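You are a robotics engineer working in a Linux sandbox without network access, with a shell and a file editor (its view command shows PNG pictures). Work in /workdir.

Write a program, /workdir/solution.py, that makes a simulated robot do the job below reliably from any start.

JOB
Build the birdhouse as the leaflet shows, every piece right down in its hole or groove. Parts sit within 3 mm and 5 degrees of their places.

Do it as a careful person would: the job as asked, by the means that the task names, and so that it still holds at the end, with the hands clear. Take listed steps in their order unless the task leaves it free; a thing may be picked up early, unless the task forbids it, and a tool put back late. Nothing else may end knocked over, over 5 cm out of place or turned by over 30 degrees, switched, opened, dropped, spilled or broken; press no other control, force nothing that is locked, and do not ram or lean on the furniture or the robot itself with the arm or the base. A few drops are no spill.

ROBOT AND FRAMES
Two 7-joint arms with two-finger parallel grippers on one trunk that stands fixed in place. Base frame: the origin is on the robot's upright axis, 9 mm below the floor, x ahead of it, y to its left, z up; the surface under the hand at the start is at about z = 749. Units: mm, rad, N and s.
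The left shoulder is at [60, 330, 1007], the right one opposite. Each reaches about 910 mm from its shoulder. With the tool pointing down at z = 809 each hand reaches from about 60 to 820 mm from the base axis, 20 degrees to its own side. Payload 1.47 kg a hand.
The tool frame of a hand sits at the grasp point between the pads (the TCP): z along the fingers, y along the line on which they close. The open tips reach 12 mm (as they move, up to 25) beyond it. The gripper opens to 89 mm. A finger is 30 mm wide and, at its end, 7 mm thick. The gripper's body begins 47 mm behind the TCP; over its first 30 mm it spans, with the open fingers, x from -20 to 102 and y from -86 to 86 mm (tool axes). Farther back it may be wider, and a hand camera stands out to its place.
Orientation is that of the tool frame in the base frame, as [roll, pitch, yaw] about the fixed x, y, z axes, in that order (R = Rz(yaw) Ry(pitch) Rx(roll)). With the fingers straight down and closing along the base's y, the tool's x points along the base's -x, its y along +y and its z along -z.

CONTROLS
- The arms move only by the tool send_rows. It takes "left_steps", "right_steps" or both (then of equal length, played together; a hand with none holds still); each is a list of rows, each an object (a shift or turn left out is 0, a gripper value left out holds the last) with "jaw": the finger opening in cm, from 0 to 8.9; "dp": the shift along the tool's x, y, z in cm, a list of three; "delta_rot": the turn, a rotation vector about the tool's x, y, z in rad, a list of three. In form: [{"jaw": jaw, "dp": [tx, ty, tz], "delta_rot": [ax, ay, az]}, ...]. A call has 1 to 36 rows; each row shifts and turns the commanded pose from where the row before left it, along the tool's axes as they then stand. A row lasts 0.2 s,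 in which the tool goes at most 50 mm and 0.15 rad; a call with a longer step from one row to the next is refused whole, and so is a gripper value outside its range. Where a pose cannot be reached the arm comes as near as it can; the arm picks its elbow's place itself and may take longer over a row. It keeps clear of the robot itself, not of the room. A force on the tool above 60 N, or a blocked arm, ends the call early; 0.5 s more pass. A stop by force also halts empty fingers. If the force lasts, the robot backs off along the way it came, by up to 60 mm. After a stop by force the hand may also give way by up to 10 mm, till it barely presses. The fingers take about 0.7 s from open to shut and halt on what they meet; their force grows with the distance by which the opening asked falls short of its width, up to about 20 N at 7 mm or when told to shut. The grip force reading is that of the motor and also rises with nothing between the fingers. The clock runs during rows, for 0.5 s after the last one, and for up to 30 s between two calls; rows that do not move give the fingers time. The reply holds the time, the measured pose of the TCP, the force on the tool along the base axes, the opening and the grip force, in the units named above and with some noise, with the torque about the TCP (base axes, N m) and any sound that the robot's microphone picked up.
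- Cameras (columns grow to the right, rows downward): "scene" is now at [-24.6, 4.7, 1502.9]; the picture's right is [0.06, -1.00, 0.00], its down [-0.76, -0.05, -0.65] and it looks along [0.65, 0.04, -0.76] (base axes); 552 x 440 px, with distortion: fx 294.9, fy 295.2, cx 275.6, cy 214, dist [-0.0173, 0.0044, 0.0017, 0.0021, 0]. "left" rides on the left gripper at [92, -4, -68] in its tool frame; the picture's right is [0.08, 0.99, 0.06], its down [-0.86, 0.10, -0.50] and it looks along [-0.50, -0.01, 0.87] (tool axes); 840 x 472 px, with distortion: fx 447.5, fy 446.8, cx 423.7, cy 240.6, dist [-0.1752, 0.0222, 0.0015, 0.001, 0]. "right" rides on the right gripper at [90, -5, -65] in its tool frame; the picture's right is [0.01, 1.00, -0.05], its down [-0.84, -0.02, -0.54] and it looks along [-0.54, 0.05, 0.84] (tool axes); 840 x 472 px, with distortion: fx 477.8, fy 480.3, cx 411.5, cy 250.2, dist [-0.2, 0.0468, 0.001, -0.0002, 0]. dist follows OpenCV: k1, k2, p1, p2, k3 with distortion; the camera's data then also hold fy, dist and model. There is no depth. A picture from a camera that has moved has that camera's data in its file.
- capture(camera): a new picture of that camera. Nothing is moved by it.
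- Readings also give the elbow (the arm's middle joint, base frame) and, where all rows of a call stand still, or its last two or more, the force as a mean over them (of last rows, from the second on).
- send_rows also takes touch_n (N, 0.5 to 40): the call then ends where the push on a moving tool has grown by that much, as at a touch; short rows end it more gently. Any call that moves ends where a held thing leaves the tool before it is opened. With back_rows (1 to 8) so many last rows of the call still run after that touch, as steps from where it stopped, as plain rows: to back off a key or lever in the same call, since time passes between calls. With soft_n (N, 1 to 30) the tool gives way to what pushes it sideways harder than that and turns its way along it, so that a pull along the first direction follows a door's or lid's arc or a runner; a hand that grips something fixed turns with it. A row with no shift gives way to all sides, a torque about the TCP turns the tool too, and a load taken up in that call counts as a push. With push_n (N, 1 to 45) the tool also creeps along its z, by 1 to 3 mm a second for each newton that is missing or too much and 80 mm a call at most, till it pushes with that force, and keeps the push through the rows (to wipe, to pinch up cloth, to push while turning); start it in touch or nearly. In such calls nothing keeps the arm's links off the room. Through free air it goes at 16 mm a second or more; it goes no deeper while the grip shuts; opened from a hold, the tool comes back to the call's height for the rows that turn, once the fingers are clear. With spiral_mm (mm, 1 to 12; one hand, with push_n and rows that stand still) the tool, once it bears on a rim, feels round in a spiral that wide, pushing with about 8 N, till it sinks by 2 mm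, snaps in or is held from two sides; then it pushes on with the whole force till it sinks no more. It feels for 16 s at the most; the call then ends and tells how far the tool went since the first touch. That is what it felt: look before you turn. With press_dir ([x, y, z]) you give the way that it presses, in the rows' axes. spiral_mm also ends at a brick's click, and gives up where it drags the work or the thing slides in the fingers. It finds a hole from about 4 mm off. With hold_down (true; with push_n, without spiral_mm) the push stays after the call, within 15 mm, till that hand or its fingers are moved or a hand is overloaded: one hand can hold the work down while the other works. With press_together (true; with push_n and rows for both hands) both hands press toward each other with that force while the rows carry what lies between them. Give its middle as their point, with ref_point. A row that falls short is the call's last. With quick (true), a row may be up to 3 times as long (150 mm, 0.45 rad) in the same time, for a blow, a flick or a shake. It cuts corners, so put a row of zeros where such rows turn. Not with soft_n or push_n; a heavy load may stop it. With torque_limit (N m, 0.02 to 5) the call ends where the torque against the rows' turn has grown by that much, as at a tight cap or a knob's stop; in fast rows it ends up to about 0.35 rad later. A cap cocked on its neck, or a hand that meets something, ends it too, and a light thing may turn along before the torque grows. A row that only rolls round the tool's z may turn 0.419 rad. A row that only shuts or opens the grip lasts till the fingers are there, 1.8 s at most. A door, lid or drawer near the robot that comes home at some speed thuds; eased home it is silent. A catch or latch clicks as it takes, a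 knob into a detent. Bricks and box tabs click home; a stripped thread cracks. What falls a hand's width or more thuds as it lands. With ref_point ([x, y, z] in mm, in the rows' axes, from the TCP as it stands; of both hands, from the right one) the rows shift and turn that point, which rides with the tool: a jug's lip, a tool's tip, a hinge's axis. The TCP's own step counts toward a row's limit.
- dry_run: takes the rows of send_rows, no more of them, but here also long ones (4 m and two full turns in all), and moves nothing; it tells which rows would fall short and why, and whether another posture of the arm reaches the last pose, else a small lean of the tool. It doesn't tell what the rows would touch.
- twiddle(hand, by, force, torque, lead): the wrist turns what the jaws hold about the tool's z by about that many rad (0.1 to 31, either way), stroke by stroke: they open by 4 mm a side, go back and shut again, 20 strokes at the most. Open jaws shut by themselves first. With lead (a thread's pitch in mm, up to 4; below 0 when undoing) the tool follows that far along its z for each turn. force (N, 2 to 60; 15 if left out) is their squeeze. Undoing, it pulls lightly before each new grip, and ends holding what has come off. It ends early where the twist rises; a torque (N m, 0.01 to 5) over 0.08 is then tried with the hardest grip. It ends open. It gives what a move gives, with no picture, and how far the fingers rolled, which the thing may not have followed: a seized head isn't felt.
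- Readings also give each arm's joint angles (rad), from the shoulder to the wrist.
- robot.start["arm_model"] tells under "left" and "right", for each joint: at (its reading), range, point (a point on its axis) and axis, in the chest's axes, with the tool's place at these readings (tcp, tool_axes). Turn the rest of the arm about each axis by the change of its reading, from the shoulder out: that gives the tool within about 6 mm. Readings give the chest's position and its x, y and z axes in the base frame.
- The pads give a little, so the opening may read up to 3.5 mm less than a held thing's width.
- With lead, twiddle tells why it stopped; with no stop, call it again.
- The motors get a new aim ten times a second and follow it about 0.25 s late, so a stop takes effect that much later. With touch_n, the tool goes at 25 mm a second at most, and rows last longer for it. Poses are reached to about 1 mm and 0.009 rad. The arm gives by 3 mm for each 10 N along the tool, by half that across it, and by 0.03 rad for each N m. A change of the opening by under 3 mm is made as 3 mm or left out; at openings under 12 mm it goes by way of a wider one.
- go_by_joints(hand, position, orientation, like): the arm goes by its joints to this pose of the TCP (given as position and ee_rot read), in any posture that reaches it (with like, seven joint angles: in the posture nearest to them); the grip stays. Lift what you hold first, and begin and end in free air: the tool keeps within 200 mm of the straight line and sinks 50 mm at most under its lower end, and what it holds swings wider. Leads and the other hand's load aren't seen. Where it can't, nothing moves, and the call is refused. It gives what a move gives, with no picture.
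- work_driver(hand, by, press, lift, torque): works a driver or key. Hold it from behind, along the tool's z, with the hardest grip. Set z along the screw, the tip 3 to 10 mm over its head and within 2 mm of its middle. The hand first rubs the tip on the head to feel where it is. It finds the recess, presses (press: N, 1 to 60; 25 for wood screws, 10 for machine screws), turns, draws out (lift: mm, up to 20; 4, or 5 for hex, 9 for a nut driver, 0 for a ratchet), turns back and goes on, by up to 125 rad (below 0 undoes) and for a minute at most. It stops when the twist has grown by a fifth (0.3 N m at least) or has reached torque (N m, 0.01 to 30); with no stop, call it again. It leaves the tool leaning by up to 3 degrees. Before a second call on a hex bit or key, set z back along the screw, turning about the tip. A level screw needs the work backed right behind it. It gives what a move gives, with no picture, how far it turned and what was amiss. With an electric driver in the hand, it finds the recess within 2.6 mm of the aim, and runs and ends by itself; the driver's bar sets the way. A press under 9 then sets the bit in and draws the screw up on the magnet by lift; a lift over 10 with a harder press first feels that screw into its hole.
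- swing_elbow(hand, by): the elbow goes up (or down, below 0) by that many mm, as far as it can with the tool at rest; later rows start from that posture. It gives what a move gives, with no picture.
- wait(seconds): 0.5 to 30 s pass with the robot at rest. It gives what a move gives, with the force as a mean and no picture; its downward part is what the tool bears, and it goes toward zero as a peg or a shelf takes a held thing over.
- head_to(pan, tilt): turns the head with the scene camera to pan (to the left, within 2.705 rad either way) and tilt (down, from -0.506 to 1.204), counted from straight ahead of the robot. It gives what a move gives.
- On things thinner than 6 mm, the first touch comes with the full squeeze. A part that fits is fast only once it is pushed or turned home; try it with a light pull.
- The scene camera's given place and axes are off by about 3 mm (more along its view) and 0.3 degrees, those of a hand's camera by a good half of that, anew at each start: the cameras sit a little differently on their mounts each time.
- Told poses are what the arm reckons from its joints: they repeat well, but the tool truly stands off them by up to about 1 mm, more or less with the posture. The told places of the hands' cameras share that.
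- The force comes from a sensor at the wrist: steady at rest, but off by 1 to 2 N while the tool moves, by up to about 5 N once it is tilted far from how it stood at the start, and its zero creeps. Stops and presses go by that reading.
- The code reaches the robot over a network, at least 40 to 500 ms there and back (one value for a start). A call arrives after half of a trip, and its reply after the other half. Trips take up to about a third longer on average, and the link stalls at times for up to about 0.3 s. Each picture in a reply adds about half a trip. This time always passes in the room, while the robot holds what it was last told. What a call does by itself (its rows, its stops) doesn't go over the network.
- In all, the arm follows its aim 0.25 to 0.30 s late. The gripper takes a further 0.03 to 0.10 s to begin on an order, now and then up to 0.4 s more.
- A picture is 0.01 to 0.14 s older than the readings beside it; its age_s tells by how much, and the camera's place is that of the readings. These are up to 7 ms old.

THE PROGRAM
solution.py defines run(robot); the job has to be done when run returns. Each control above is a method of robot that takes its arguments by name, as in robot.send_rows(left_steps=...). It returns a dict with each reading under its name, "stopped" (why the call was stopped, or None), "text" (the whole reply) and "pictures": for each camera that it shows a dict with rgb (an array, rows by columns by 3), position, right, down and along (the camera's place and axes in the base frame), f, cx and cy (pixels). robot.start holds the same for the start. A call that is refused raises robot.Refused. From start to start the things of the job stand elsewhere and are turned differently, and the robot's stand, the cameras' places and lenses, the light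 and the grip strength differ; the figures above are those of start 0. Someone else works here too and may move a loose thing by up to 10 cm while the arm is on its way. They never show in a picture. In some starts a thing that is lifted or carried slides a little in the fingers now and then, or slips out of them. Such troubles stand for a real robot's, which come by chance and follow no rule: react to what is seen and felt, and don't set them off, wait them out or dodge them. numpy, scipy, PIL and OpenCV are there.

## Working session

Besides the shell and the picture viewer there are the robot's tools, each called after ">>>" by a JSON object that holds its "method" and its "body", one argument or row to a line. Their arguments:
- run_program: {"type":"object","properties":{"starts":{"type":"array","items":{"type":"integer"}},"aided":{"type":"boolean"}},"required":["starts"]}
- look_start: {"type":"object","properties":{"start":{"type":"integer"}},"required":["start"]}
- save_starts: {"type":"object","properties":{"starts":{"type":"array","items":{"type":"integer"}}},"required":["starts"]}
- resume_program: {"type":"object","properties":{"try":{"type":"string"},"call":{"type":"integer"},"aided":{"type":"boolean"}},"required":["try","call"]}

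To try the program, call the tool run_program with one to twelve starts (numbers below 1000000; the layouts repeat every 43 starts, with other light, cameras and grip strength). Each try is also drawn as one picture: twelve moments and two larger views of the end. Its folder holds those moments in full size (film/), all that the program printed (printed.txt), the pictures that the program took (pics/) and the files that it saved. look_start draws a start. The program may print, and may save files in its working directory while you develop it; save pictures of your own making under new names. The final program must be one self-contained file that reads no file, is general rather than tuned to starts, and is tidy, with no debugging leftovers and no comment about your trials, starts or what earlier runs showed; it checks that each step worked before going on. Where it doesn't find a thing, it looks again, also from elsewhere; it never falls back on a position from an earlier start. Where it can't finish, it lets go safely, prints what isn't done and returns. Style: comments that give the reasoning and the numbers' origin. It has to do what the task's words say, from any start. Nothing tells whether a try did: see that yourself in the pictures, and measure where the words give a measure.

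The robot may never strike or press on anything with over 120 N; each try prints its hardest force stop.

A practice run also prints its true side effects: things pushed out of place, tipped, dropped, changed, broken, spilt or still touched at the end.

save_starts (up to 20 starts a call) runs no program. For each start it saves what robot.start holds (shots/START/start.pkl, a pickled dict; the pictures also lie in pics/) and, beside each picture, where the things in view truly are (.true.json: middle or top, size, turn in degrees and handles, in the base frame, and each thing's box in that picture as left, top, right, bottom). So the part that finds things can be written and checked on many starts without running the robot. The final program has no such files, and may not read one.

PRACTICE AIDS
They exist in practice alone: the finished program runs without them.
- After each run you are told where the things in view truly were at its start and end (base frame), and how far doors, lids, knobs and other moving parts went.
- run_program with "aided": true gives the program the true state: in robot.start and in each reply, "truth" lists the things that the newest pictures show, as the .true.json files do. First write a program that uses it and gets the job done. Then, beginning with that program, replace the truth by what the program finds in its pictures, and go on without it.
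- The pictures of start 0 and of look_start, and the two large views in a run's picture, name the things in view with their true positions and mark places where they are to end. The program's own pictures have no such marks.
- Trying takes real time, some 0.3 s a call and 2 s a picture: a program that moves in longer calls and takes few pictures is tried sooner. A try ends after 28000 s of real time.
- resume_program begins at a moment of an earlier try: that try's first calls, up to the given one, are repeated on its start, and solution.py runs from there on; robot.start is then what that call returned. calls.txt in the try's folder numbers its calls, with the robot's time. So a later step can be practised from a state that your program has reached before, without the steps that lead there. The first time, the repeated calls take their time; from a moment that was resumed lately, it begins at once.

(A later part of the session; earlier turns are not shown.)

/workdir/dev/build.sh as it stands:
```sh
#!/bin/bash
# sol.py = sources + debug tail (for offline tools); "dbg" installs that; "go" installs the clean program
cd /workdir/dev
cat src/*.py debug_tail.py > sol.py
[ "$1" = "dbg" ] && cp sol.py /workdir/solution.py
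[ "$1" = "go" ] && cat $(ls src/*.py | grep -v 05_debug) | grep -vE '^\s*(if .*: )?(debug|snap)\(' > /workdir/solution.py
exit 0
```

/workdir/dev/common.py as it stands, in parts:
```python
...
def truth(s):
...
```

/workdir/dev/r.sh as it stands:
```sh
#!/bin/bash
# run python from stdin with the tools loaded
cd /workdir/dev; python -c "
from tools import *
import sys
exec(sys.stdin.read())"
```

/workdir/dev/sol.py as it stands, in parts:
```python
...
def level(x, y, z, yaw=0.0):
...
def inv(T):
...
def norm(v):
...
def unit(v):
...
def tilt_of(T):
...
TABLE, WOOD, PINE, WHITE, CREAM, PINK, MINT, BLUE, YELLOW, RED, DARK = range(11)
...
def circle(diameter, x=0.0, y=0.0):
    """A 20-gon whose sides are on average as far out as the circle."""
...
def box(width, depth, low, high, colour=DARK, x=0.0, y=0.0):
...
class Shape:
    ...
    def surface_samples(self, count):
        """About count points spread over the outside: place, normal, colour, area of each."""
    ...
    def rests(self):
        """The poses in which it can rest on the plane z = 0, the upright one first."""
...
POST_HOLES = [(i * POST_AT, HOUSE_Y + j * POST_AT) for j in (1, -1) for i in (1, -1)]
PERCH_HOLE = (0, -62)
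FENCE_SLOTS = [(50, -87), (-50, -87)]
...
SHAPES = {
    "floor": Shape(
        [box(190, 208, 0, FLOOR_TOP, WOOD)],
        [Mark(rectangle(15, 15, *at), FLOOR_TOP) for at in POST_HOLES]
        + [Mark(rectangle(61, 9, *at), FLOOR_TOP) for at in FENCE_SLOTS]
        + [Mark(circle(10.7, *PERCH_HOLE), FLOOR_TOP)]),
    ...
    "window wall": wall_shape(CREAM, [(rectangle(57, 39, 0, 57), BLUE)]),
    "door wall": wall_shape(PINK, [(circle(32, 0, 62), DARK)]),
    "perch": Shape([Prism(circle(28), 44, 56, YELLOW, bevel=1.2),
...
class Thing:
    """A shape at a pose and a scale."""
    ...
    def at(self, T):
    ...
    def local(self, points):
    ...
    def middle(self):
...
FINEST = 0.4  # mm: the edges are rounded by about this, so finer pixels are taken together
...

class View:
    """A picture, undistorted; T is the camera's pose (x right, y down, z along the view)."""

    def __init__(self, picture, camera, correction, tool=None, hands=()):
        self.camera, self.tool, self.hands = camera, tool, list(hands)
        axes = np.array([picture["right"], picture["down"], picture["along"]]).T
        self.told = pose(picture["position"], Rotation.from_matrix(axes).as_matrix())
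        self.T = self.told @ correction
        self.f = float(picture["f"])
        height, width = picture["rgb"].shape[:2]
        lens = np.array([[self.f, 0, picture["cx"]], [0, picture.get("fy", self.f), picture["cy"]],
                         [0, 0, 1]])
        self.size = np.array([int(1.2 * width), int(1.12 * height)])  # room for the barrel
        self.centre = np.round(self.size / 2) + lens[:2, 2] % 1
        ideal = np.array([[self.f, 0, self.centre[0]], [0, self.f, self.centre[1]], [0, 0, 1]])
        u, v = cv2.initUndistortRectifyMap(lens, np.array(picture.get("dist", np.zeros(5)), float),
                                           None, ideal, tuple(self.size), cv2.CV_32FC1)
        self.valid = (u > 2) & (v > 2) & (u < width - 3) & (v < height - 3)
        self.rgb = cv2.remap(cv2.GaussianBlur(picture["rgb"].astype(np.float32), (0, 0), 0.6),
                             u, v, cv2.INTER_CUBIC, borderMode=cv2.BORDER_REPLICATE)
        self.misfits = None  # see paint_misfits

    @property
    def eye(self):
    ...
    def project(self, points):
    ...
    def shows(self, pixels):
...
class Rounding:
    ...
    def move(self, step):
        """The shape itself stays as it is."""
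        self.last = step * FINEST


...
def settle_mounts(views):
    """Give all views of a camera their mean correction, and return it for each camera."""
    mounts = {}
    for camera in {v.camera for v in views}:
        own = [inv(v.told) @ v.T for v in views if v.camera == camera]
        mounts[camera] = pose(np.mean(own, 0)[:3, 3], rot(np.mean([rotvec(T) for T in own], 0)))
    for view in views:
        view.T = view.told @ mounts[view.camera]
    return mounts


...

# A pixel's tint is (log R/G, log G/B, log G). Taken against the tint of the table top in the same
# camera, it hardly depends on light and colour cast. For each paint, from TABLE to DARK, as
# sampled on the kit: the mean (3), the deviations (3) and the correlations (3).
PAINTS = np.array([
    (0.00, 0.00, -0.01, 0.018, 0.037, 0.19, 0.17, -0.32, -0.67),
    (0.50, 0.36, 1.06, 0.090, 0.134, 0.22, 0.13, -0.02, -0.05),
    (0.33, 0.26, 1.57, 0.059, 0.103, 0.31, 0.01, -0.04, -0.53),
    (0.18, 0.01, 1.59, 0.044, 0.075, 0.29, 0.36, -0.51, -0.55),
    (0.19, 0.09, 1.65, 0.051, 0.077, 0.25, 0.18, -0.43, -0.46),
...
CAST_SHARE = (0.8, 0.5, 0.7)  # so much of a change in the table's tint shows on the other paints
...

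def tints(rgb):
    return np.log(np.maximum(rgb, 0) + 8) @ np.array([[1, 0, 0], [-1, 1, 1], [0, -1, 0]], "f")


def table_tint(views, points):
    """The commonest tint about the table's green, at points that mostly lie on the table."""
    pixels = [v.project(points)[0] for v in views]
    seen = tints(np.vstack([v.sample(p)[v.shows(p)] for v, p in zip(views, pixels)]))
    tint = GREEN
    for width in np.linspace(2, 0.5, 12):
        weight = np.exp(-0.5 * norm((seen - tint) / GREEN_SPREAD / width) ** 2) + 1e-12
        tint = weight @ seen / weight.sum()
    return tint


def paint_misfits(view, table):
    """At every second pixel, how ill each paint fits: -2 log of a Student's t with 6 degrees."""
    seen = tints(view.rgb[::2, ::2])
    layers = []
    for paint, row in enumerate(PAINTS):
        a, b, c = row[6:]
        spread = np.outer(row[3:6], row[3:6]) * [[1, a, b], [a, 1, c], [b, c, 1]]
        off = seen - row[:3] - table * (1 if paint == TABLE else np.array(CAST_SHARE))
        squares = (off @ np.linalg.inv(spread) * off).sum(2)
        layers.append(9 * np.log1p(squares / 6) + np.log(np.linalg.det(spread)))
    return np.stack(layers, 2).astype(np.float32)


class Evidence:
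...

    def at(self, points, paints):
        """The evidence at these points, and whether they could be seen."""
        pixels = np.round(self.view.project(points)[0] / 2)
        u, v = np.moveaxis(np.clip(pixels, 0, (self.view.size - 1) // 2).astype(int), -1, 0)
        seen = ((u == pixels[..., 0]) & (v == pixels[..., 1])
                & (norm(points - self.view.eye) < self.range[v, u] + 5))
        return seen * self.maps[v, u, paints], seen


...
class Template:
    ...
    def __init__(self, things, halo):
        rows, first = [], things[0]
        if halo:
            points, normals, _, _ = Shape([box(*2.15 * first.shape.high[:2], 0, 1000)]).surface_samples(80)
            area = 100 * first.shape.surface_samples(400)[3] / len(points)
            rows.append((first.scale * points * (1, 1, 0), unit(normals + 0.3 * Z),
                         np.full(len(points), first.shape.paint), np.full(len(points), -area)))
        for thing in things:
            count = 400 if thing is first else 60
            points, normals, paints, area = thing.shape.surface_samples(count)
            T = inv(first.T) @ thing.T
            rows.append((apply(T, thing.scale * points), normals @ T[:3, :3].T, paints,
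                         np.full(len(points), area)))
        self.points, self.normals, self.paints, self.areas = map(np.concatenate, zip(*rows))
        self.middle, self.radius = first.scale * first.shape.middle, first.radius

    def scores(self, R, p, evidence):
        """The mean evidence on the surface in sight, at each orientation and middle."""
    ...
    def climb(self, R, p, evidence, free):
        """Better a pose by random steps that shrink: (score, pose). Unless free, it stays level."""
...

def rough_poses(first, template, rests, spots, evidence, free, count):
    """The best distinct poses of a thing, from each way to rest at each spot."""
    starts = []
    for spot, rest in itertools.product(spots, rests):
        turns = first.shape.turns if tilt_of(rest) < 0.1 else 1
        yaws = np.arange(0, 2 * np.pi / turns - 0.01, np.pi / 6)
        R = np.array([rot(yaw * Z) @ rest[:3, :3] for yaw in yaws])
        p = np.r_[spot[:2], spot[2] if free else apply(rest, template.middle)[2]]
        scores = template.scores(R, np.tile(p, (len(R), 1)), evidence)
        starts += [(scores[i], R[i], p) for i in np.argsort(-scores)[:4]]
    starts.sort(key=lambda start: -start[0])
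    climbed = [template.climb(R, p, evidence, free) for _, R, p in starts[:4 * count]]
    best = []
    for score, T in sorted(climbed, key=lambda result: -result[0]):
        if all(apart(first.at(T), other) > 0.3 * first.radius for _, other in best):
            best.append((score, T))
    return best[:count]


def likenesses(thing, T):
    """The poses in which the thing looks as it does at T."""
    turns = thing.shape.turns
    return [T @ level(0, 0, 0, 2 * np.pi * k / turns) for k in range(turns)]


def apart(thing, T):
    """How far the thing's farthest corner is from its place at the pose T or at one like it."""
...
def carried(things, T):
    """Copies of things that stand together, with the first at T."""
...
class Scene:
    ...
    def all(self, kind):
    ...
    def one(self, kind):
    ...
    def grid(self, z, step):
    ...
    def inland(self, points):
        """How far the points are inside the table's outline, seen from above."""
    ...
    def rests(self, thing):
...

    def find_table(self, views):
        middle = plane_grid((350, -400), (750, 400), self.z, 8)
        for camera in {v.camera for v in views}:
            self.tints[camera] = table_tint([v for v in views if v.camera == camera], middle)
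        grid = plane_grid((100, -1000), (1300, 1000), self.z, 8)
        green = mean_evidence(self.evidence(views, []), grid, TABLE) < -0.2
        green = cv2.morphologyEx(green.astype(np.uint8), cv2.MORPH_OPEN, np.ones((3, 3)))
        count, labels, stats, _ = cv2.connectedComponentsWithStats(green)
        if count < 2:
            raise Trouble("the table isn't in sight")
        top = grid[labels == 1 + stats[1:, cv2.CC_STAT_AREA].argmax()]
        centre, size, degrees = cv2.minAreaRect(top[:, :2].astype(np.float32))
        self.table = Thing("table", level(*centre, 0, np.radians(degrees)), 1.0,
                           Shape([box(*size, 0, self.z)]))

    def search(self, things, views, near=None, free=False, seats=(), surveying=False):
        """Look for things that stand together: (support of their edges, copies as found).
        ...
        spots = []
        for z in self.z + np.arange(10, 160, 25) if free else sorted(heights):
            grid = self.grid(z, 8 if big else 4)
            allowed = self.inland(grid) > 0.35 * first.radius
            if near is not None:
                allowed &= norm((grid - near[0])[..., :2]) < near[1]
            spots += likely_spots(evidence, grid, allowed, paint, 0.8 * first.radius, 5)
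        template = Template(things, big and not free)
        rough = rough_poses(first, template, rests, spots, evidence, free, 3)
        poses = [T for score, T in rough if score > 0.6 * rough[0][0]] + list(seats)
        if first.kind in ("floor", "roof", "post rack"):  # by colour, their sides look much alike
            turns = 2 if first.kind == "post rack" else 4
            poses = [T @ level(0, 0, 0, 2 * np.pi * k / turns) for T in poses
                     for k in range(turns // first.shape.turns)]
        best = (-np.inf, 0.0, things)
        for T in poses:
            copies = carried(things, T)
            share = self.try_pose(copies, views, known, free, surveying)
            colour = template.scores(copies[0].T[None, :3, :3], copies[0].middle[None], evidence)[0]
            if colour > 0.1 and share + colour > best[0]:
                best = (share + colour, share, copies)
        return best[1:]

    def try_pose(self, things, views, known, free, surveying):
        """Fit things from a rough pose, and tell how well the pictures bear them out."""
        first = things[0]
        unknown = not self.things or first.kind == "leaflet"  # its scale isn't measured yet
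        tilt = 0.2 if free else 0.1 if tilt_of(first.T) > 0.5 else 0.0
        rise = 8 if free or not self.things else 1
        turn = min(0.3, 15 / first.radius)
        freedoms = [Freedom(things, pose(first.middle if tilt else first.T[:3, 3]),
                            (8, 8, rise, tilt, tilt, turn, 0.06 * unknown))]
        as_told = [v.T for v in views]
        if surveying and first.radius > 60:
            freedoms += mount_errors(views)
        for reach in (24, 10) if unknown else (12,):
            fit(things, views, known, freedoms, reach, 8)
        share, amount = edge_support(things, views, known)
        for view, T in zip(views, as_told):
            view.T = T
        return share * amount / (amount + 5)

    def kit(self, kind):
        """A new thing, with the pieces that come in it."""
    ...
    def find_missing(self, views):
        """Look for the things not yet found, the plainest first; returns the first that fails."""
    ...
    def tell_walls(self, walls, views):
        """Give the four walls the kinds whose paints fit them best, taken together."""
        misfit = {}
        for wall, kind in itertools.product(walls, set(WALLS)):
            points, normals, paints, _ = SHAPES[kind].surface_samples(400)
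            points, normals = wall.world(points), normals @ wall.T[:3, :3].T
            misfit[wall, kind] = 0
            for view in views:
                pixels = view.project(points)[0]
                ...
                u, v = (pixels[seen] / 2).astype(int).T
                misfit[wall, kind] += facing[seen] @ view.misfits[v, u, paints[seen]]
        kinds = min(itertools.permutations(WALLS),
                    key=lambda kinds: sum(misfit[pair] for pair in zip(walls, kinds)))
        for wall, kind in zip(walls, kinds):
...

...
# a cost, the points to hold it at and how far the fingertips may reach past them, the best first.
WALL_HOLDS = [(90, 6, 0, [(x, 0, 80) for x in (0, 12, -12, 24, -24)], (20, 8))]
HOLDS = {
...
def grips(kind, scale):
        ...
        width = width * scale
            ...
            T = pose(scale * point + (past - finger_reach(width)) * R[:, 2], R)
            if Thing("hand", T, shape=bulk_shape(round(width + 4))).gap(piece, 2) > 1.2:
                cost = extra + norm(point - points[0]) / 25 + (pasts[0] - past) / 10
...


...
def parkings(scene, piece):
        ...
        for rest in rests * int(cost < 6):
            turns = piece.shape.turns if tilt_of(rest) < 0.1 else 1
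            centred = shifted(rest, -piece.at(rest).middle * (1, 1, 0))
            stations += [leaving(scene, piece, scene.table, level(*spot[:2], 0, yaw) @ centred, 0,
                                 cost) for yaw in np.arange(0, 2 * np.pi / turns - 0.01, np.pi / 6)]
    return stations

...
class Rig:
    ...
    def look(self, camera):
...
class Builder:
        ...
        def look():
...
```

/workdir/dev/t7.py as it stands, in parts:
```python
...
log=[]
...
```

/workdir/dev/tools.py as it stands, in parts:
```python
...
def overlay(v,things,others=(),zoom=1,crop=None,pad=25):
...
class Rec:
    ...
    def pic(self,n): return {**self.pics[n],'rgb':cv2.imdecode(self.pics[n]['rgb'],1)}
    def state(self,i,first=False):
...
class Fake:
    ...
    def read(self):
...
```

View /workdir/dev/a.png

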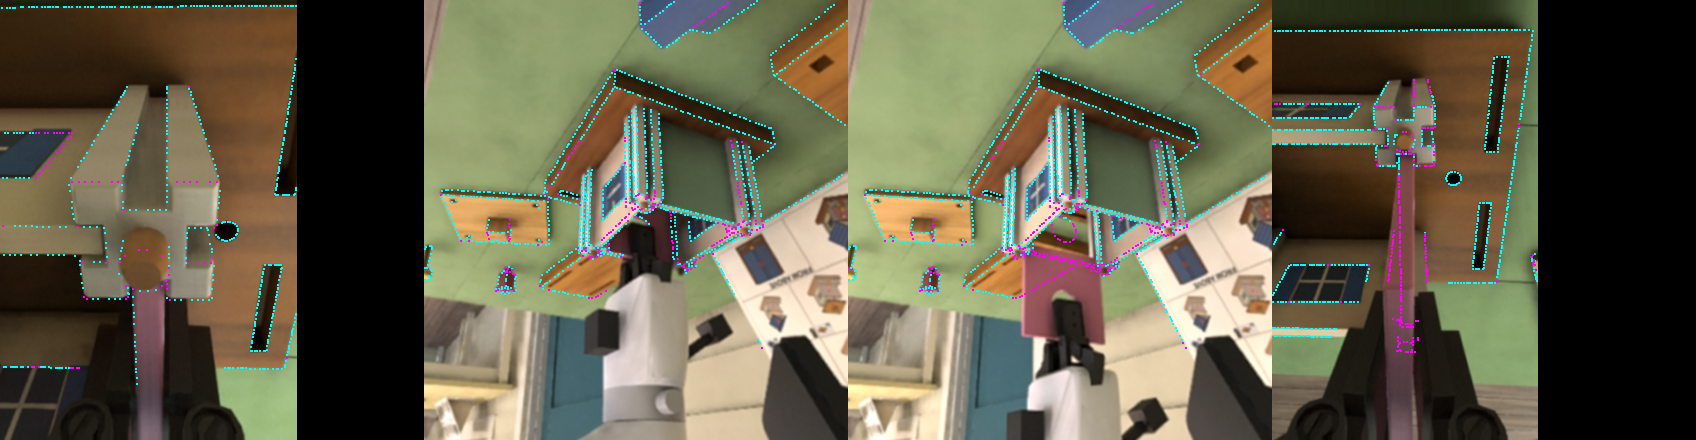

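```bash
cd /workdir/dev; ./r.sh <<'E'
r=Rec(4)
ims=[];L=[]
for i,(name,k,o,l) in enumerate(r.calls):
    if not isinstance(o,str) and 'right_opening' in o: last=o
    if i>330 and name=='capture':
        w=[ (t['centre'],t['tilt'],t['yaw']) for t in o.get('truth',[]) if 'door' in t['name']]
        if i<375: print(i,k,last['right_opening'],last['right_position'],w)
        if k['camera']=='right' and len(ims)<2: ims.append(cv2.resize(r.pic(o['pictures']['right'])['rgb'][200:,200:620],None,fx=1.7,fy=1.7))
        if k['camera']=='left' and not L: 
            v=View(r.pic(o['pictures']['left']),'left',np.eye(4));p=v.project(np.array(last['right_position']))[0].astype(int)
            L=[cv2.resize(v.rgb[p[1]-70:p[1]+70,p[0]-70:p[0]+70].clip(0,255).astype(np.uint8),None,fx=3.3,fy=3.3,interpolation=cv2.INTER_CUBIC)]
grid(ims+L,3)
E
```

```text
331 {'camera': 'left'} 12.5 [625.0, -178.0, 924.9] [([625.0, -178.0, 891.0], 0, 172.0)]
332 {'camera': 'right'} 12.5 [625.0, -178.0, 924.9] [([625.0, -178.0, 891.0], 0, 172.0)]
336 {'camera': 'left'} 12.7 [625.1, -178.1, 924.7] [([625.0, -178.0, 891.0], 0, 172.0)]
342 {'camera': 'right'} 88.8 [625.7, -293.3, 961.3] [([670.0, -284.0, 940.0], 26, 90.0)]
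346 {'camera': 'right'} 88.8 [620.8, -252.5, 984.3] [([601.0, -207.0, 979.0], 42, -153.0)]
353 {'camera': 'left'} 88.8 [350.0, -319.5, 1100.1] [([350.0, -274.0, 1078.0], 15, 180.0)]
358 {'camera': 'left'} 88.8 [349.9, -319.5, 1100.1] [([350.0, -274.0, 1078.0], 15, 180.0)]
365 {'camera': 'right'} 88.8 [626.1, -292.6, 929.0] [([671.0, -284.0, 908.0], 26, 90.0)]
370 {'camera': 'right'} 88.8 [655.4, -276.5, 938.1] [([608.0, -274.0, 922.0], 47, -72.0)]
372 {'camera': 'scene'} 88.8 [350.0, -319.8, 1099.1] [([350.0, -274.0, 1078.0], 15, 180.0)]
374 {'camera': 'left'} 88.8 [350.2, -319.7, 1099.2] [([350.0, -274.0, 1078.0], 15, 180.0)]
```

View /workdir/dev/a.png

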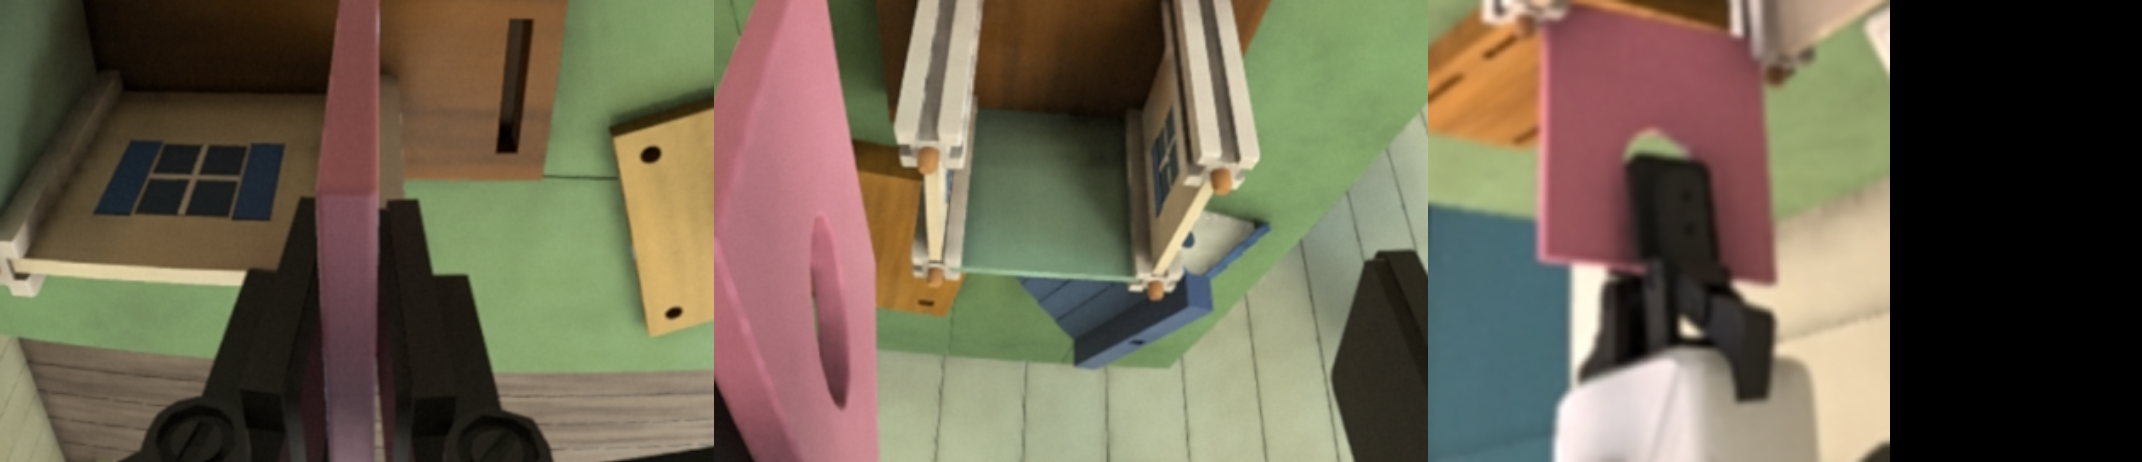

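```bash
cd /workdir/dev; cat >> tools.py <<'E'
def survey_views(r,count=None):
    "the views of a recorded run's survey, as the rig made them"
    class R: start=r.start
    rig=Rig(R);V=[]
    for name,k,o,l in r.calls:
        if name=='capture':
            R.capture=lambda camera:{'pictures':{camera:r.pic(o['pictures'][camera])}}
            V.append(rig.look(k['camera']))
            if len(V)==count: break
        elif not isinstance(o,str) and 'left_position' in o: rig.reading=o
    return V
E
./r.sh <<'E'
ims=[]
for s,kind in ((17,'perch'),(32,'perch'),(30,'chimney')):
    r=Rec(s);V=survey_views(r,9);S=Scene();S.find_table(V);print(s,S.find_missing(V))
    pickle.dump((S.z,S.scale,[(t.kind,t.T,t.scale) for t in S.things],[v.T for v in V]),open(f'/tmp/sv{s}.pkl','wb'))
    t=[t for t in truth(s) if kind in t['name']][0];print(t['centre'],t['tilt'],t['yaw'],S.inland(np.array(t['centre'])))
    c=np.array(t['centre']);n=0
    for v in sorted(V,key=lambda v:norm(v.eye-c)):
        p=v.project(c)[0].astype(int)
        if v.shows(p) and min(p)>50 and n<5: ims.append(cv2.resize(v.rgb[p[1]-50:p[1]+50,p[0]-50:p[0]+50].clip(0,255).astype(np.uint8),(300,300),interpolation=cv2.INTER_CUBIC));n+=1
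    ims+=[np.zeros((300,300,3),np.uint8)]*(5-n)
grid(ims,5)
E
```

```text
17 perch
[792.0, -207.0, 760.0] 0 173.0 206.25219697703596
32 perch
[367.0, -415.0, 761.0] 0 -55.0 49.82845589605489
30 chimney
[667.0, -415.0, 759.0] 86 156.0 147.0196257312316
```

View /workdir/dev/a.png

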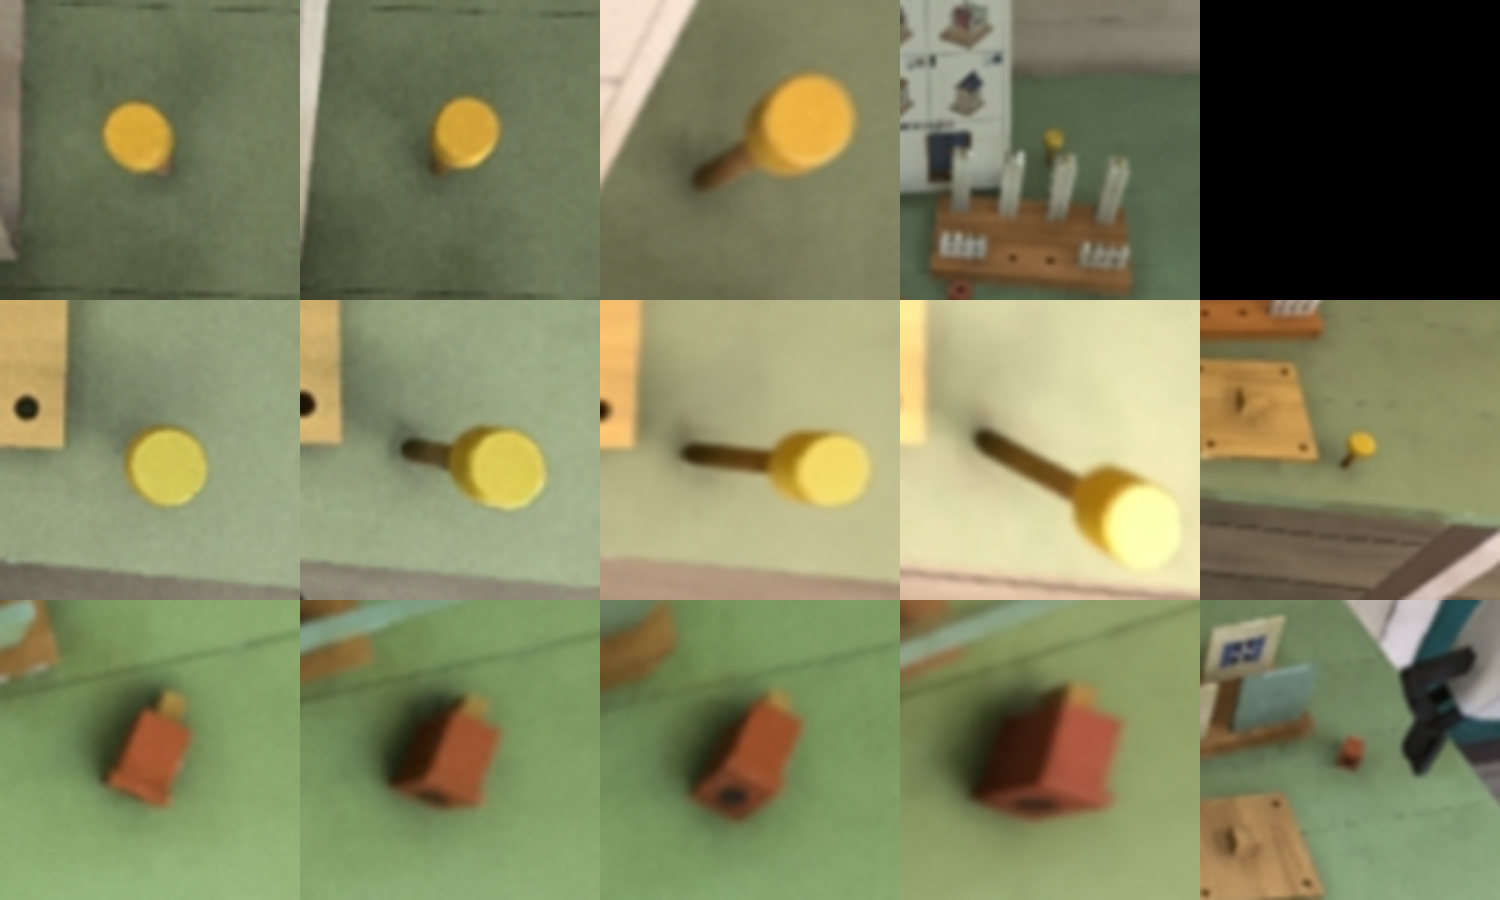

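```bash
cd /workdir/dev; cat >> tools.py <<'E'
def survey_state(s,n=9):
    r=Rec(s);V=survey_views(r,n);S=Scene();S.find_table(V);S.z,S.scale,th,Ts=pickle.load(open(f'/tmp/sv{s}.pkl','rb'));S.things=[Thing(*x) for x in th]
    for v,T in zip(V,Ts): v.T=T
    return S,V
E
./r.sh <<'E'
for k in SHAPES: print(k,[(round(tilt_of(T),2),round(T[2,3],1)) for T in SHAPES[k].rests()])
ims=[]
for s,kind in ((17,'perch'),(32,'perch'),(30,'chimney')):
    S,V=survey_state(s)
    tp=S.try_pose
    def spy(things,*a):
        b=things[0].middle.copy(),tilt_of(things[0].T);sh=tp(things,*a);print('  ',b,things[0].middle,tilt_of(things[0].T),sh);return sh
    S.try_pose=spy
    sh,(t,)=S.search(S.kit(kind),V);print(s,sh,t.middle,S.z,S.scale)
    c=t.middle
    ims+=[overlay(v,[t],S.things,zoom=300,crop=[t],pad=12) for v in sorted(V,key=lambda v:norm(v.eye-c)) if v.shows(v.project(c)[0])][:4]
grid(ims,4)
E
```

```text
floor [(np.float64(0.0), np.float64(-0.0)), (np.float64(1.57), np.float64(104.0)), (np.float64(1.57), np.float64(95.0)), (np.float64(3.14), np.float64(22.0))]
post rack [(np.float64(0.0), np.float64(-0.0)), (np.float64(1.57), np.float64(68.0)), (np.float64(1.57), np.float64(130.0)), (np.float64(3.14), np.float64(24.0))]
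wall rack [(np.float64(0.0), np.float64(-0.0)), (np.float64(1.57), np.float64(60.0)), (np.float64(1.57), np.float64(125.0)), (np.float64(3.14), np.float64(24.0))]
post [(np.float64(0.0), np.float64(0.0)), (np.float64(1.57), np.float64(12.0)), (np.float64(3.14), np.float64(120.4))]
plain wall [(np.float64(0.0), np.float64(-0.0)), (np.float64(1.57), np.float64(3.0)), (np.float64(1.57), np.float64(47.5)), (np.float64(3.14), np.float64(98.6))]
window wall [(np.float64(0.0), np.float64(-0.0)), (np.float64(1.57), np.float64(3.0)), (np.float64(1.57), np.float64(47.5)), (np.float64(3.14), np.float64(98.6))]
door wall [(np.float64(0.0), np.float64(-0.0)), (np.float64(1.57), np.float64(3.0)), (np.float64(1.57), np.float64(47.5)), (np.float64(3.14), np.float64(98.6))]
perch [(np.float64(0.0), np.float64(-0.0)), (np.float64(1.37), np.float64(4.7)), (np.float64(3.14), np.float64(56.0))]
fence [(np.float64(0.0), np.float64(-0.0)), (np.float64(1.57), np.float64(4.0)), (np.float64(1.57), np.float64(30.0)), (np.float64(2.36), np.float64(54.4)), (np.float64(3.14), np.float64(53.0))]
ceiling [(np.float64(0.0), np.float64(-0.0)), (np.float64(1.57), np.float64(70.0)), (np.float64(3.14), np.float64(33.0))]
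roof [(np.float64(0.0), np.float64(-0.0)), (np.float64(1.57), np.float64(83.0)), (np.float64(2.29), np.float64(66.2)), (np.float64(3.14), np.float64(88.0))]
chimney [(np.float64(0.0), np.float64(0.0)), (np.float64(1.51), np.float64(10.2)), (np.float64(3.14), np.float64(45.0))]
leaflet [(np.float64(0.0), np.float64(0.0)), (np.float64(1.57), np.float64(210.0)), (np.float64(1.77), np.float64(93.2)), (np.float64(2.05), np.float64(84.4))]
   (array([ 493.49, -230.34,  762.13]), np.float64(3.1415926325163688)) [ 501.19 -230.36  761.69] 3.0833184602520762 0.11191988865419525
   (array([ 489.32, -223.15,  762.13]), np.float64(3.1415926237874707)) [ 496.51 -217.33  761.73] 3.124631363851696 0.10520761387213916
   (array([ 487.08, -212.17,  762.13]), np.float64(3.1415926325163688)) [ 495.1  -206.36  761.83] 3.0489545790137775 0.08162296907384811
17 0.11191988865419525 [ 501.19 -230.36  761.69] 734.1786109408129 0.9982132946287764
   (array([ 438.48, -319.12,  762.54]), np.float64(0.0)) [ 440.28 -317.64  762.63] 0.0 0.16189515457747744
   (array([ 384.38, -311.33,  744.75]), np.float64(1.3716621880211795)) [ 380.82 -318.67  744.9 ] 1.350710688292221 0.11052062143524716
   (array([ 384.89, -301.97,  744.75]), np.float64(1.3716621880211792)) [ 384.96 -298.56  744.63] 1.387188126962466 0.08791600171038931
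32 0.16189515457747744 [ 440.28 -317.64  762.63] 734.4649728920264 1.002823442611626
   (array([ 657.92, -410.12,  759.  ]), np.float64(1.5070895492810088)) [ 657.76 -410.04  759.03] 1.6370534253139335 0.3283650093779531
   (array([ 660.85, -409.46,  770.65]), np.float64(3.141592638688632)) [ 658.92 -407.33  769.36] 2.9746637688253372 0.26144988863876006
   (array([ 686.49, -154.69,  770.65]), np.float64(0.0)) [ 681.09 -156.21  770.8 ] 0.0 0.030095398045384938
30 0.3283650093779531 [ 657.76 -410.04  759.03] 746.4874785933856 1.074047218282656
```

View /workdir/dev/a.png

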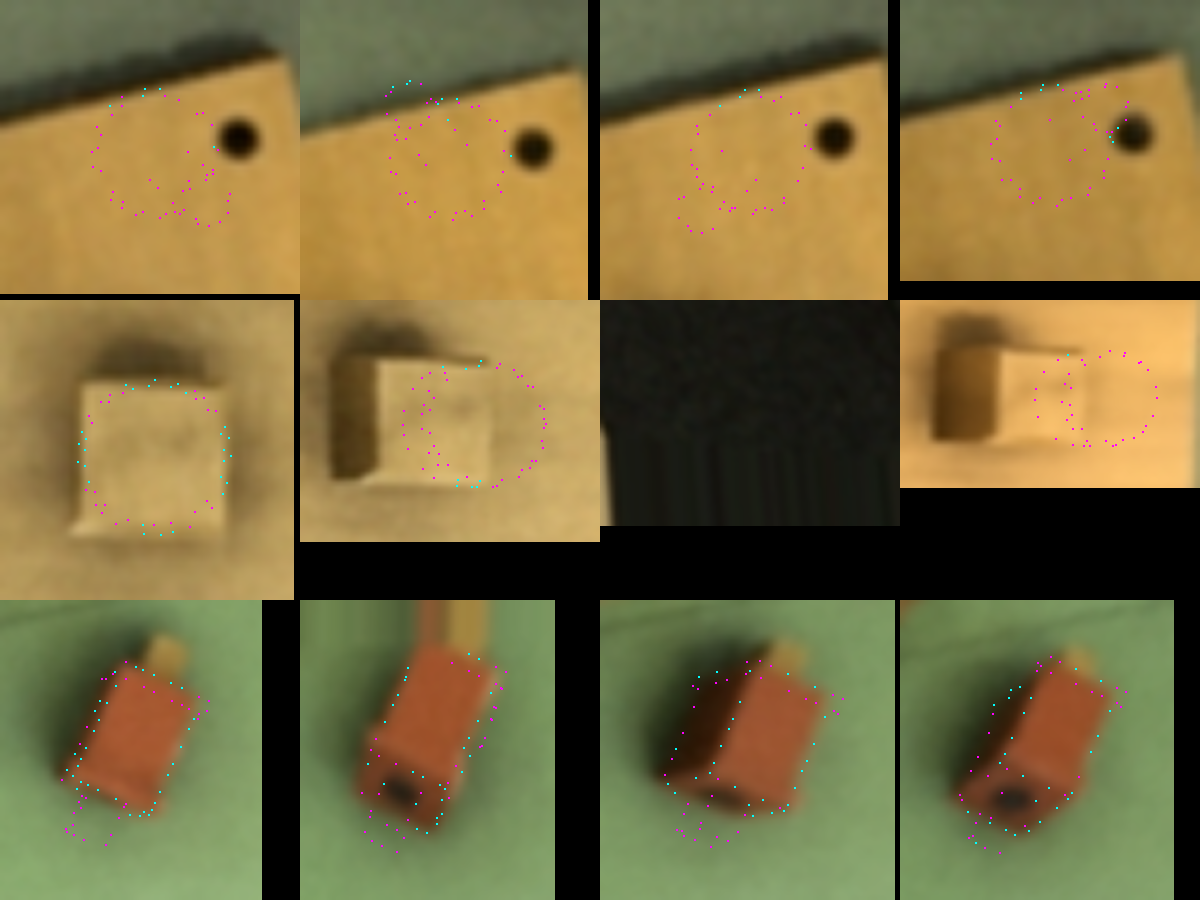

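```bash
cd /workdir/dev; cp -r src src_014; python - <<'E'
import re
def sub(f,a,b):
    s=open(f).read();assert s.count(a)==1,(f,a,s.count(a));open(f,'w').write(s.replace(a,b))
open('ed.py','w').write('''def sub(f,a,b):
    import glob
    f=glob.glob('/workdir/dev/src/%s*'%f)[0];s=open(f).read();assert s.count(a)==1,(f,a,s.count(a));open(f,'w').write(s.replace(a,b))
def between(f,a,b,new):
    "replace from the start of a up to (not including) b"
    import glob
    f=glob.glob('/workdir/dev/src/%s*'%f)[0];s=open(f).read();assert s.count(a)==1,(f,a,s.count(a));i=s.index(a);j=s.index(b,i) if b else len(s);open(f,'w').write(s[:i]+new+s[j:])
''')
from ed import *
sub('30','''        self.misfits = None  # see paint_misfits
''','''        self.tints = tints(self.rgb[::2, ::2])
''')
sub('30','''class View:
''','''def tints(rgb):
    """For each pixel: log R/G, log G/B and log G."""
    return np.log(np.maximum(rgb, 0) + 8) @ np.array([[1, 0, 0], [-1, 1, 1], [0, -1, 0]], "f")


class View:
''')
sub('30','''        self.last = step * FINEST
''','')
between('40','def tints(rgb)','def table_tint','')
sub('40','''# A pixel's tint is (log R/G, log G/B, log G). Taken against the tint of the table top in the same
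# camera, it hardly depends on light and colour cast. For each paint, from TABLE to DARK, as
# sampled on the kit: the mean (3), the deviations (3) and the correlations (3).''','''# Taken against that of the table top in the same camera, a tint hardly depends on light and colour
# cast. For each paint, from TABLE to DARK, as sampled on the kit: the mean (3), the deviations (3)
# and the correlations (3).''')
between('40','def paint_misfits','    def at(self, points, paints)','''def misfit(off, paint):
    """How ill a paint fits tints so far off its mean: -2 log of a Student's t with 6 degrees."""
    deviations, (a, b, c) = PAINTS[paint, 3:6], PAINTS[paint, 6:]
    spread = np.outer(deviations, deviations) * [[1, a, b], [a, 1, c], [b, c, 1]]
    squares = (off @ np.linalg.inv(spread) * off).sum(-1)
    return 9 * np.log1p(squares / 6) + np.log(np.linalg.det(spread))


def paint_misfits(seen, table):
    """The misfit of each paint, along a new last axis."""
    means = [table] + list(PAINTS[1:, :3] + table * CAST_SHARE)
    return np.stack([misfit(seen - mean, paint) for paint, mean in enumerate(means)], -1)


class Evidence:
    """What a view shows that the known things don't explain, for each paint: 1 where a pixel has
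    that paint, 0 where it has some other new one, and -1 where it looks as expected."""

    def __init__(self, view, table, known):
        self.view = view
        misfits = paint_misfits(view.tints, table)
        v, u = 2 * np.indices(misfits.shape[:2])
        rays = np.dstack([(np.dstack([u, v]) - view.centre) / view.f, np.ones(u.shape)])
        rays = unit(rays) @ view.T[:3, :3].T
        self.range = np.where(view.valid[::2, ::2], 2000.0, 0.0)  # to the first known surface
        surfaces = np.full(u.shape, -1)  # numbered by thing and paint
        for i, thing in enumerate(list(known) + view.hands):
            to = thing.middle - view.eye
            near = to @ to - np.maximum(rays @ to, 0) ** 2 < thing.radius ** 2
            entries = 2000 * thing.shape.entries(
                thing.local(view.eye), thing.local(view.eye + 2000 * rays[near]), 0.7)
            own = i * len(PAINTS) + np.array([p.colour for p in thing.shape.prisms])
            nearer = entries.min(1) < self.range[near]
            surfaces[near] = np.where(nearer, own[entries.argmin(1)], surfaces[near])
            self.range[near] = np.minimum(entries.min(1), self.range[near])
        expected = misfits[..., TABLE].copy()
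        for surface in np.unique(surfaces[surfaces >= 0]):
            # A known surface may also look as most of it does in this view.
            on, paint = surfaces == surface, surface % len(PAINTS)
            as_seen = misfit(view.tints[on] - np.median(view.tints[on], 0), paint)
            expected[on] = np.minimum(misfits[on, paint], as_seen)
        better = (expected[..., None] - misfits).astype(np.float32) / 3
        most = better.max(2, keepdims=True)
        self.maps = (np.clip(np.minimum(better, 1.5 + 0.6 * (better - most)), -1, 1)
                     + np.clip(2 * most - 1, -1, 1)) / 2

''')
sub('40','''            points, normals, _, _ = Shape([box(*2.15 * first.shape.high[:2], 0, 1000)]).surface_samples(80)
''','''            ring = Shape([box(*2.15 * first.shape.high[:2], 0, 1000)])
            points, normals, _, _ = ring.surface_samples(80)
''')
between('40','def rough_poses','def likenesses','''def rough_poses(first, template, rests, spots, evidence, free, tries):
    """Distinct poses of a thing, the best first, from so many ways to rest at each spot."""
    turned = [level(0, 0, 0, yaw) @ rest for rest in rests for yaw in yaws(first, rest)]
    R = np.array(turned)[:, :3, :3]
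    climbed = []
    for spot in spots:
        p = np.array([spot if free else (*spot[:2], first.at(T).middle[2]) for T in turned])
        climbed += [template.climb(R[i], p[i], evidence, free)
                    for i in np.argsort(-template.scores(R, p, evidence))[:tries]]
    climbed.sort(key=lambda result: -result[0])
    best = []
    for score, T in climbed:
        if score > 0.5 * climbed[0][0] and all(apart(first.at(T), other) > 0.3 * first.radius
                                               for other in best):
            best.append(T)
    return best


def yaws(thing, rest):
    """Turns about the upright, 30 degrees apart, in which a resting thing looks different."""
    turns = thing.shape.turns if abs(rest[2, 2]) > 0.99 else 1
    return np.arange(0, 2 * np.pi / turns - 0.01, np.pi / 6)


''')
between('50','        for view in views:\n            if view.misfits','    def find_table','''        return [Evidence(view, self.tints[view.camera], known) for view in views]

''')
between('50','        rough = rough_poses(','    def try_pose','''        best = (-np.inf, 0.0, things)

        def contest(poses):
            nonlocal best
            for T in poses:
                copies = carried(things, T)
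                share = self.try_pose(copies, views, known, free, surveying)
                colour = template.scores(copies[0].T[None, :3, :3], copies[0].middle[None], evidence)
                if colour[0] > 0.1 and share + 0.5 * colour[0] > best[0]:
                    best = (share + 0.5 * colour[0], share, copies)

        poses = rough_poses(first, template, rests, spots, evidence, free, 3)[:3 if big else 6]
        if first.kind in ("floor", "roof", "post rack"):  # by colour, their sides look much alike
            turns = 2 if first.kind == "post rack" else 4
            poses = [T @ level(0, 0, 0, 2 * np.pi * k / turns) for T in poses
                     for k in range(turns // first.shape.turns)]
        contest(poses + list(seats))
        if len(rests) > 1 and best[1]:  # colour tells well where it lies, but hardly which way
            contest(rough_poses(first, template, rests, [best[2][0].middle], evidence, free, 16))
        return best[1:]

''')
sub('50','''                misfit[wall, kind] += facing[seen] @ view.misfits[v, u, paints[seen]]
''','''                misfits = paint_misfits(view.tints[v, u], self.tints[view.camera])
                total[wall, kind] += facing[seen] @ misfits[np.arange(len(u)), paints[seen]]
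''')
sub('50','        misfit = {}\n','        total = Counter()\n')
sub('50','            misfit[wall, kind] = 0\n','')
sub('50','sum(misfit[pair]','sum(total[pair]')
sub('60','''            turns = piece.shape.turns if tilt_of(rest) < 0.1 else 1
''','')
sub('60','''                                 cost) for yaw in np.arange(0, 2 * np.pi / turns - 0.01, np.pi / 6)]''','''                                 cost) for yaw in yaws(piece, rest)]''')
sub('60','''WALL_HOLDS = [(90, 6, 0, [(x, 0, 80) for x in (0, 12, -12, 24, -24)], (20, 8))]''','''WALL_HOLDS = [(90, 6, 0, [(x, 0, 80) for x in (0, 14, -14, 24, -24)], (20, 8))]''')
sub('60','''            if Thing("hand", T, shape=bulk''','''            # A fingertip is as wide as the door's hole, and would wedge in the middle of it.
            if kind == "door wall" and norm(point + past / scale * R[:, 2] - DOOR_HOLE * Z) < 13:
                continue
            if Thing("hand", T, shape=bulk''')
sub('20','circle(32, 0, 62)','circle(32, 0, DOOR_HOLE)')
sub('20','PERCH_HOLE = (0, -62)','PERCH_HOLE, DOOR_HOLE = (0, -62), 62')
E
./build.sh; cat t7.py; ./r.sh <<'E'
for s,kind in ((17,'perch'),(32,'perch'),(30,'chimney')):
    S,V=survey_state(s);t0=time.time()
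    sh,(t,)=S.search(S.kit(kind),V);print(s,sh,t.middle,tilt_of(t.T),time.time()-t0)
E
```

```text
from tools import *
import sys
log=[]
sol.debug=lambda *a: log.append('%s %.2f'%(a[1],a[2]))
for s in map(int,sys.argv[1:]):
    V=load_views(s);V=[V[i] for i in (0,1,2,3,4,9,10,11,12)]
    t=time.time();S=Scene();S.find_table(V);log.clear();m=S.find_missing(V)
    TT=true_things(s);bad=[]
    for th in S.things:
        c=[q for q in TT if q.kind==th.kind]
        if not c: continue
        e=min(norm(q.centre-th.middle) if q.lying else apart(th,q.T) for q in c)
        if e>5.5: bad.append((th.kind,round(e,1).item()))
    print(s,'%.0fs'%(time.time()-t),m,'z %.1f/%.0f s %.3f/%.3f'%(S.z,TT[0].T[2,3],S.scale,TT[0].scale),', '.join(log),bad,flush=True)
    pickle.dump((S.z,S.scale,S.table.T,S.table.shape.high,[(t.kind,t.T,t.scale) for t in S.things]),open(f'scene{s}.pkl','wb'))
17 0.6159723538597773 [ 791.99 -206.29  762.5 ] 2.1073424255447017e-08 5.547717809677124
32 0.6301629620904553 [ 364.29 -415.8   762.58] 0.0 5.44567084312439
30 0.42712072726106043 [ 670.01 -415.19  759.09] 1.530898487481954 4.903369665145874
```

```bash
cd /workdir/dev; grep -h "chimney" ../runs/014_start{6,8,19,33,34}/log.txt | grep -E "found|track" | cut -c1-60 | tr '\n' ';'; ./r.sh <<'E'
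S,V=survey_state(30)
sh,(t,)=S.search(S.kit('chimney'),V);c=t.middle
ims=[overlay(v,[t],S.things,zoom=400,crop=[t],pad=12) for v in sorted(V,key=lambda v:norm(v.eye-c)) if v.shows(v.project(c)[0])][:4]
for s in (33,19):
  r=Rec(s)
  for i in [int(l.split('#')[-1]) for l in r.log if 'track chimney' in l and '#' in l][:2]:
    S,V=r.state(i);ims.append(overlay(V[0],[S.one('chimney')],S.things,zoom=400,crop=[S.one('chimney')],pad=12))
grid(ims,4)
E
```

```text
found chimney 0.591;   track chimney 0.663 [-1.11  0.47 -0.15] #84;   track chimney 0.676 [ 0.29  0.11 -0.16] #85;found chimney 0.634 #0;   track chimney 0.773 [ 0.07 -0.77 -0.07] #1;   track chimney 0.661 [ 0.32 -0.02 -0.17] #2;   track chimney 0.563 [ 0.3  -0.72  0.31] #93;   track chimney 0.5 [-0.27 -0.05 -0.02] #94;found chimney 0.54;   track chimney 0.622 [ 0.15  0.83 -0.06] #79;   track chimney 0.602 [ 0.   0.1 -0.5] #80;   refound chimney 0.591 [364.93 214.95 745.72] 1.499 free 0;   track chimney 0.755 [-0.79  1.52 -0.04] #87;   track chimney 0.75 [ 0.14 -0.3  -0.21] #88;   track chimney 0.615 [ 0.35  0.79 -0.16] #92;   track chimney 0.694 [ 0.08  1.24 -0.02] #93;found chimney 0.491 #0;   track chimney 0.696 [-0.09  0.01 -0.13] #1;   track chimney 0.728 [-0.64  0.1  -0.54] #2;   track chimney 0.762 [ 0.22  0.44 -0.04] #84;   track chimney 0.715 [-0.12 -0.29 -0.21] #85;found chimney 0.618 #0;   track chimney 0.676 [-0.6   0.01 -0.07] #79;   track chimney 0.588 [-0.04  0.36 -0.41] #80;
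```

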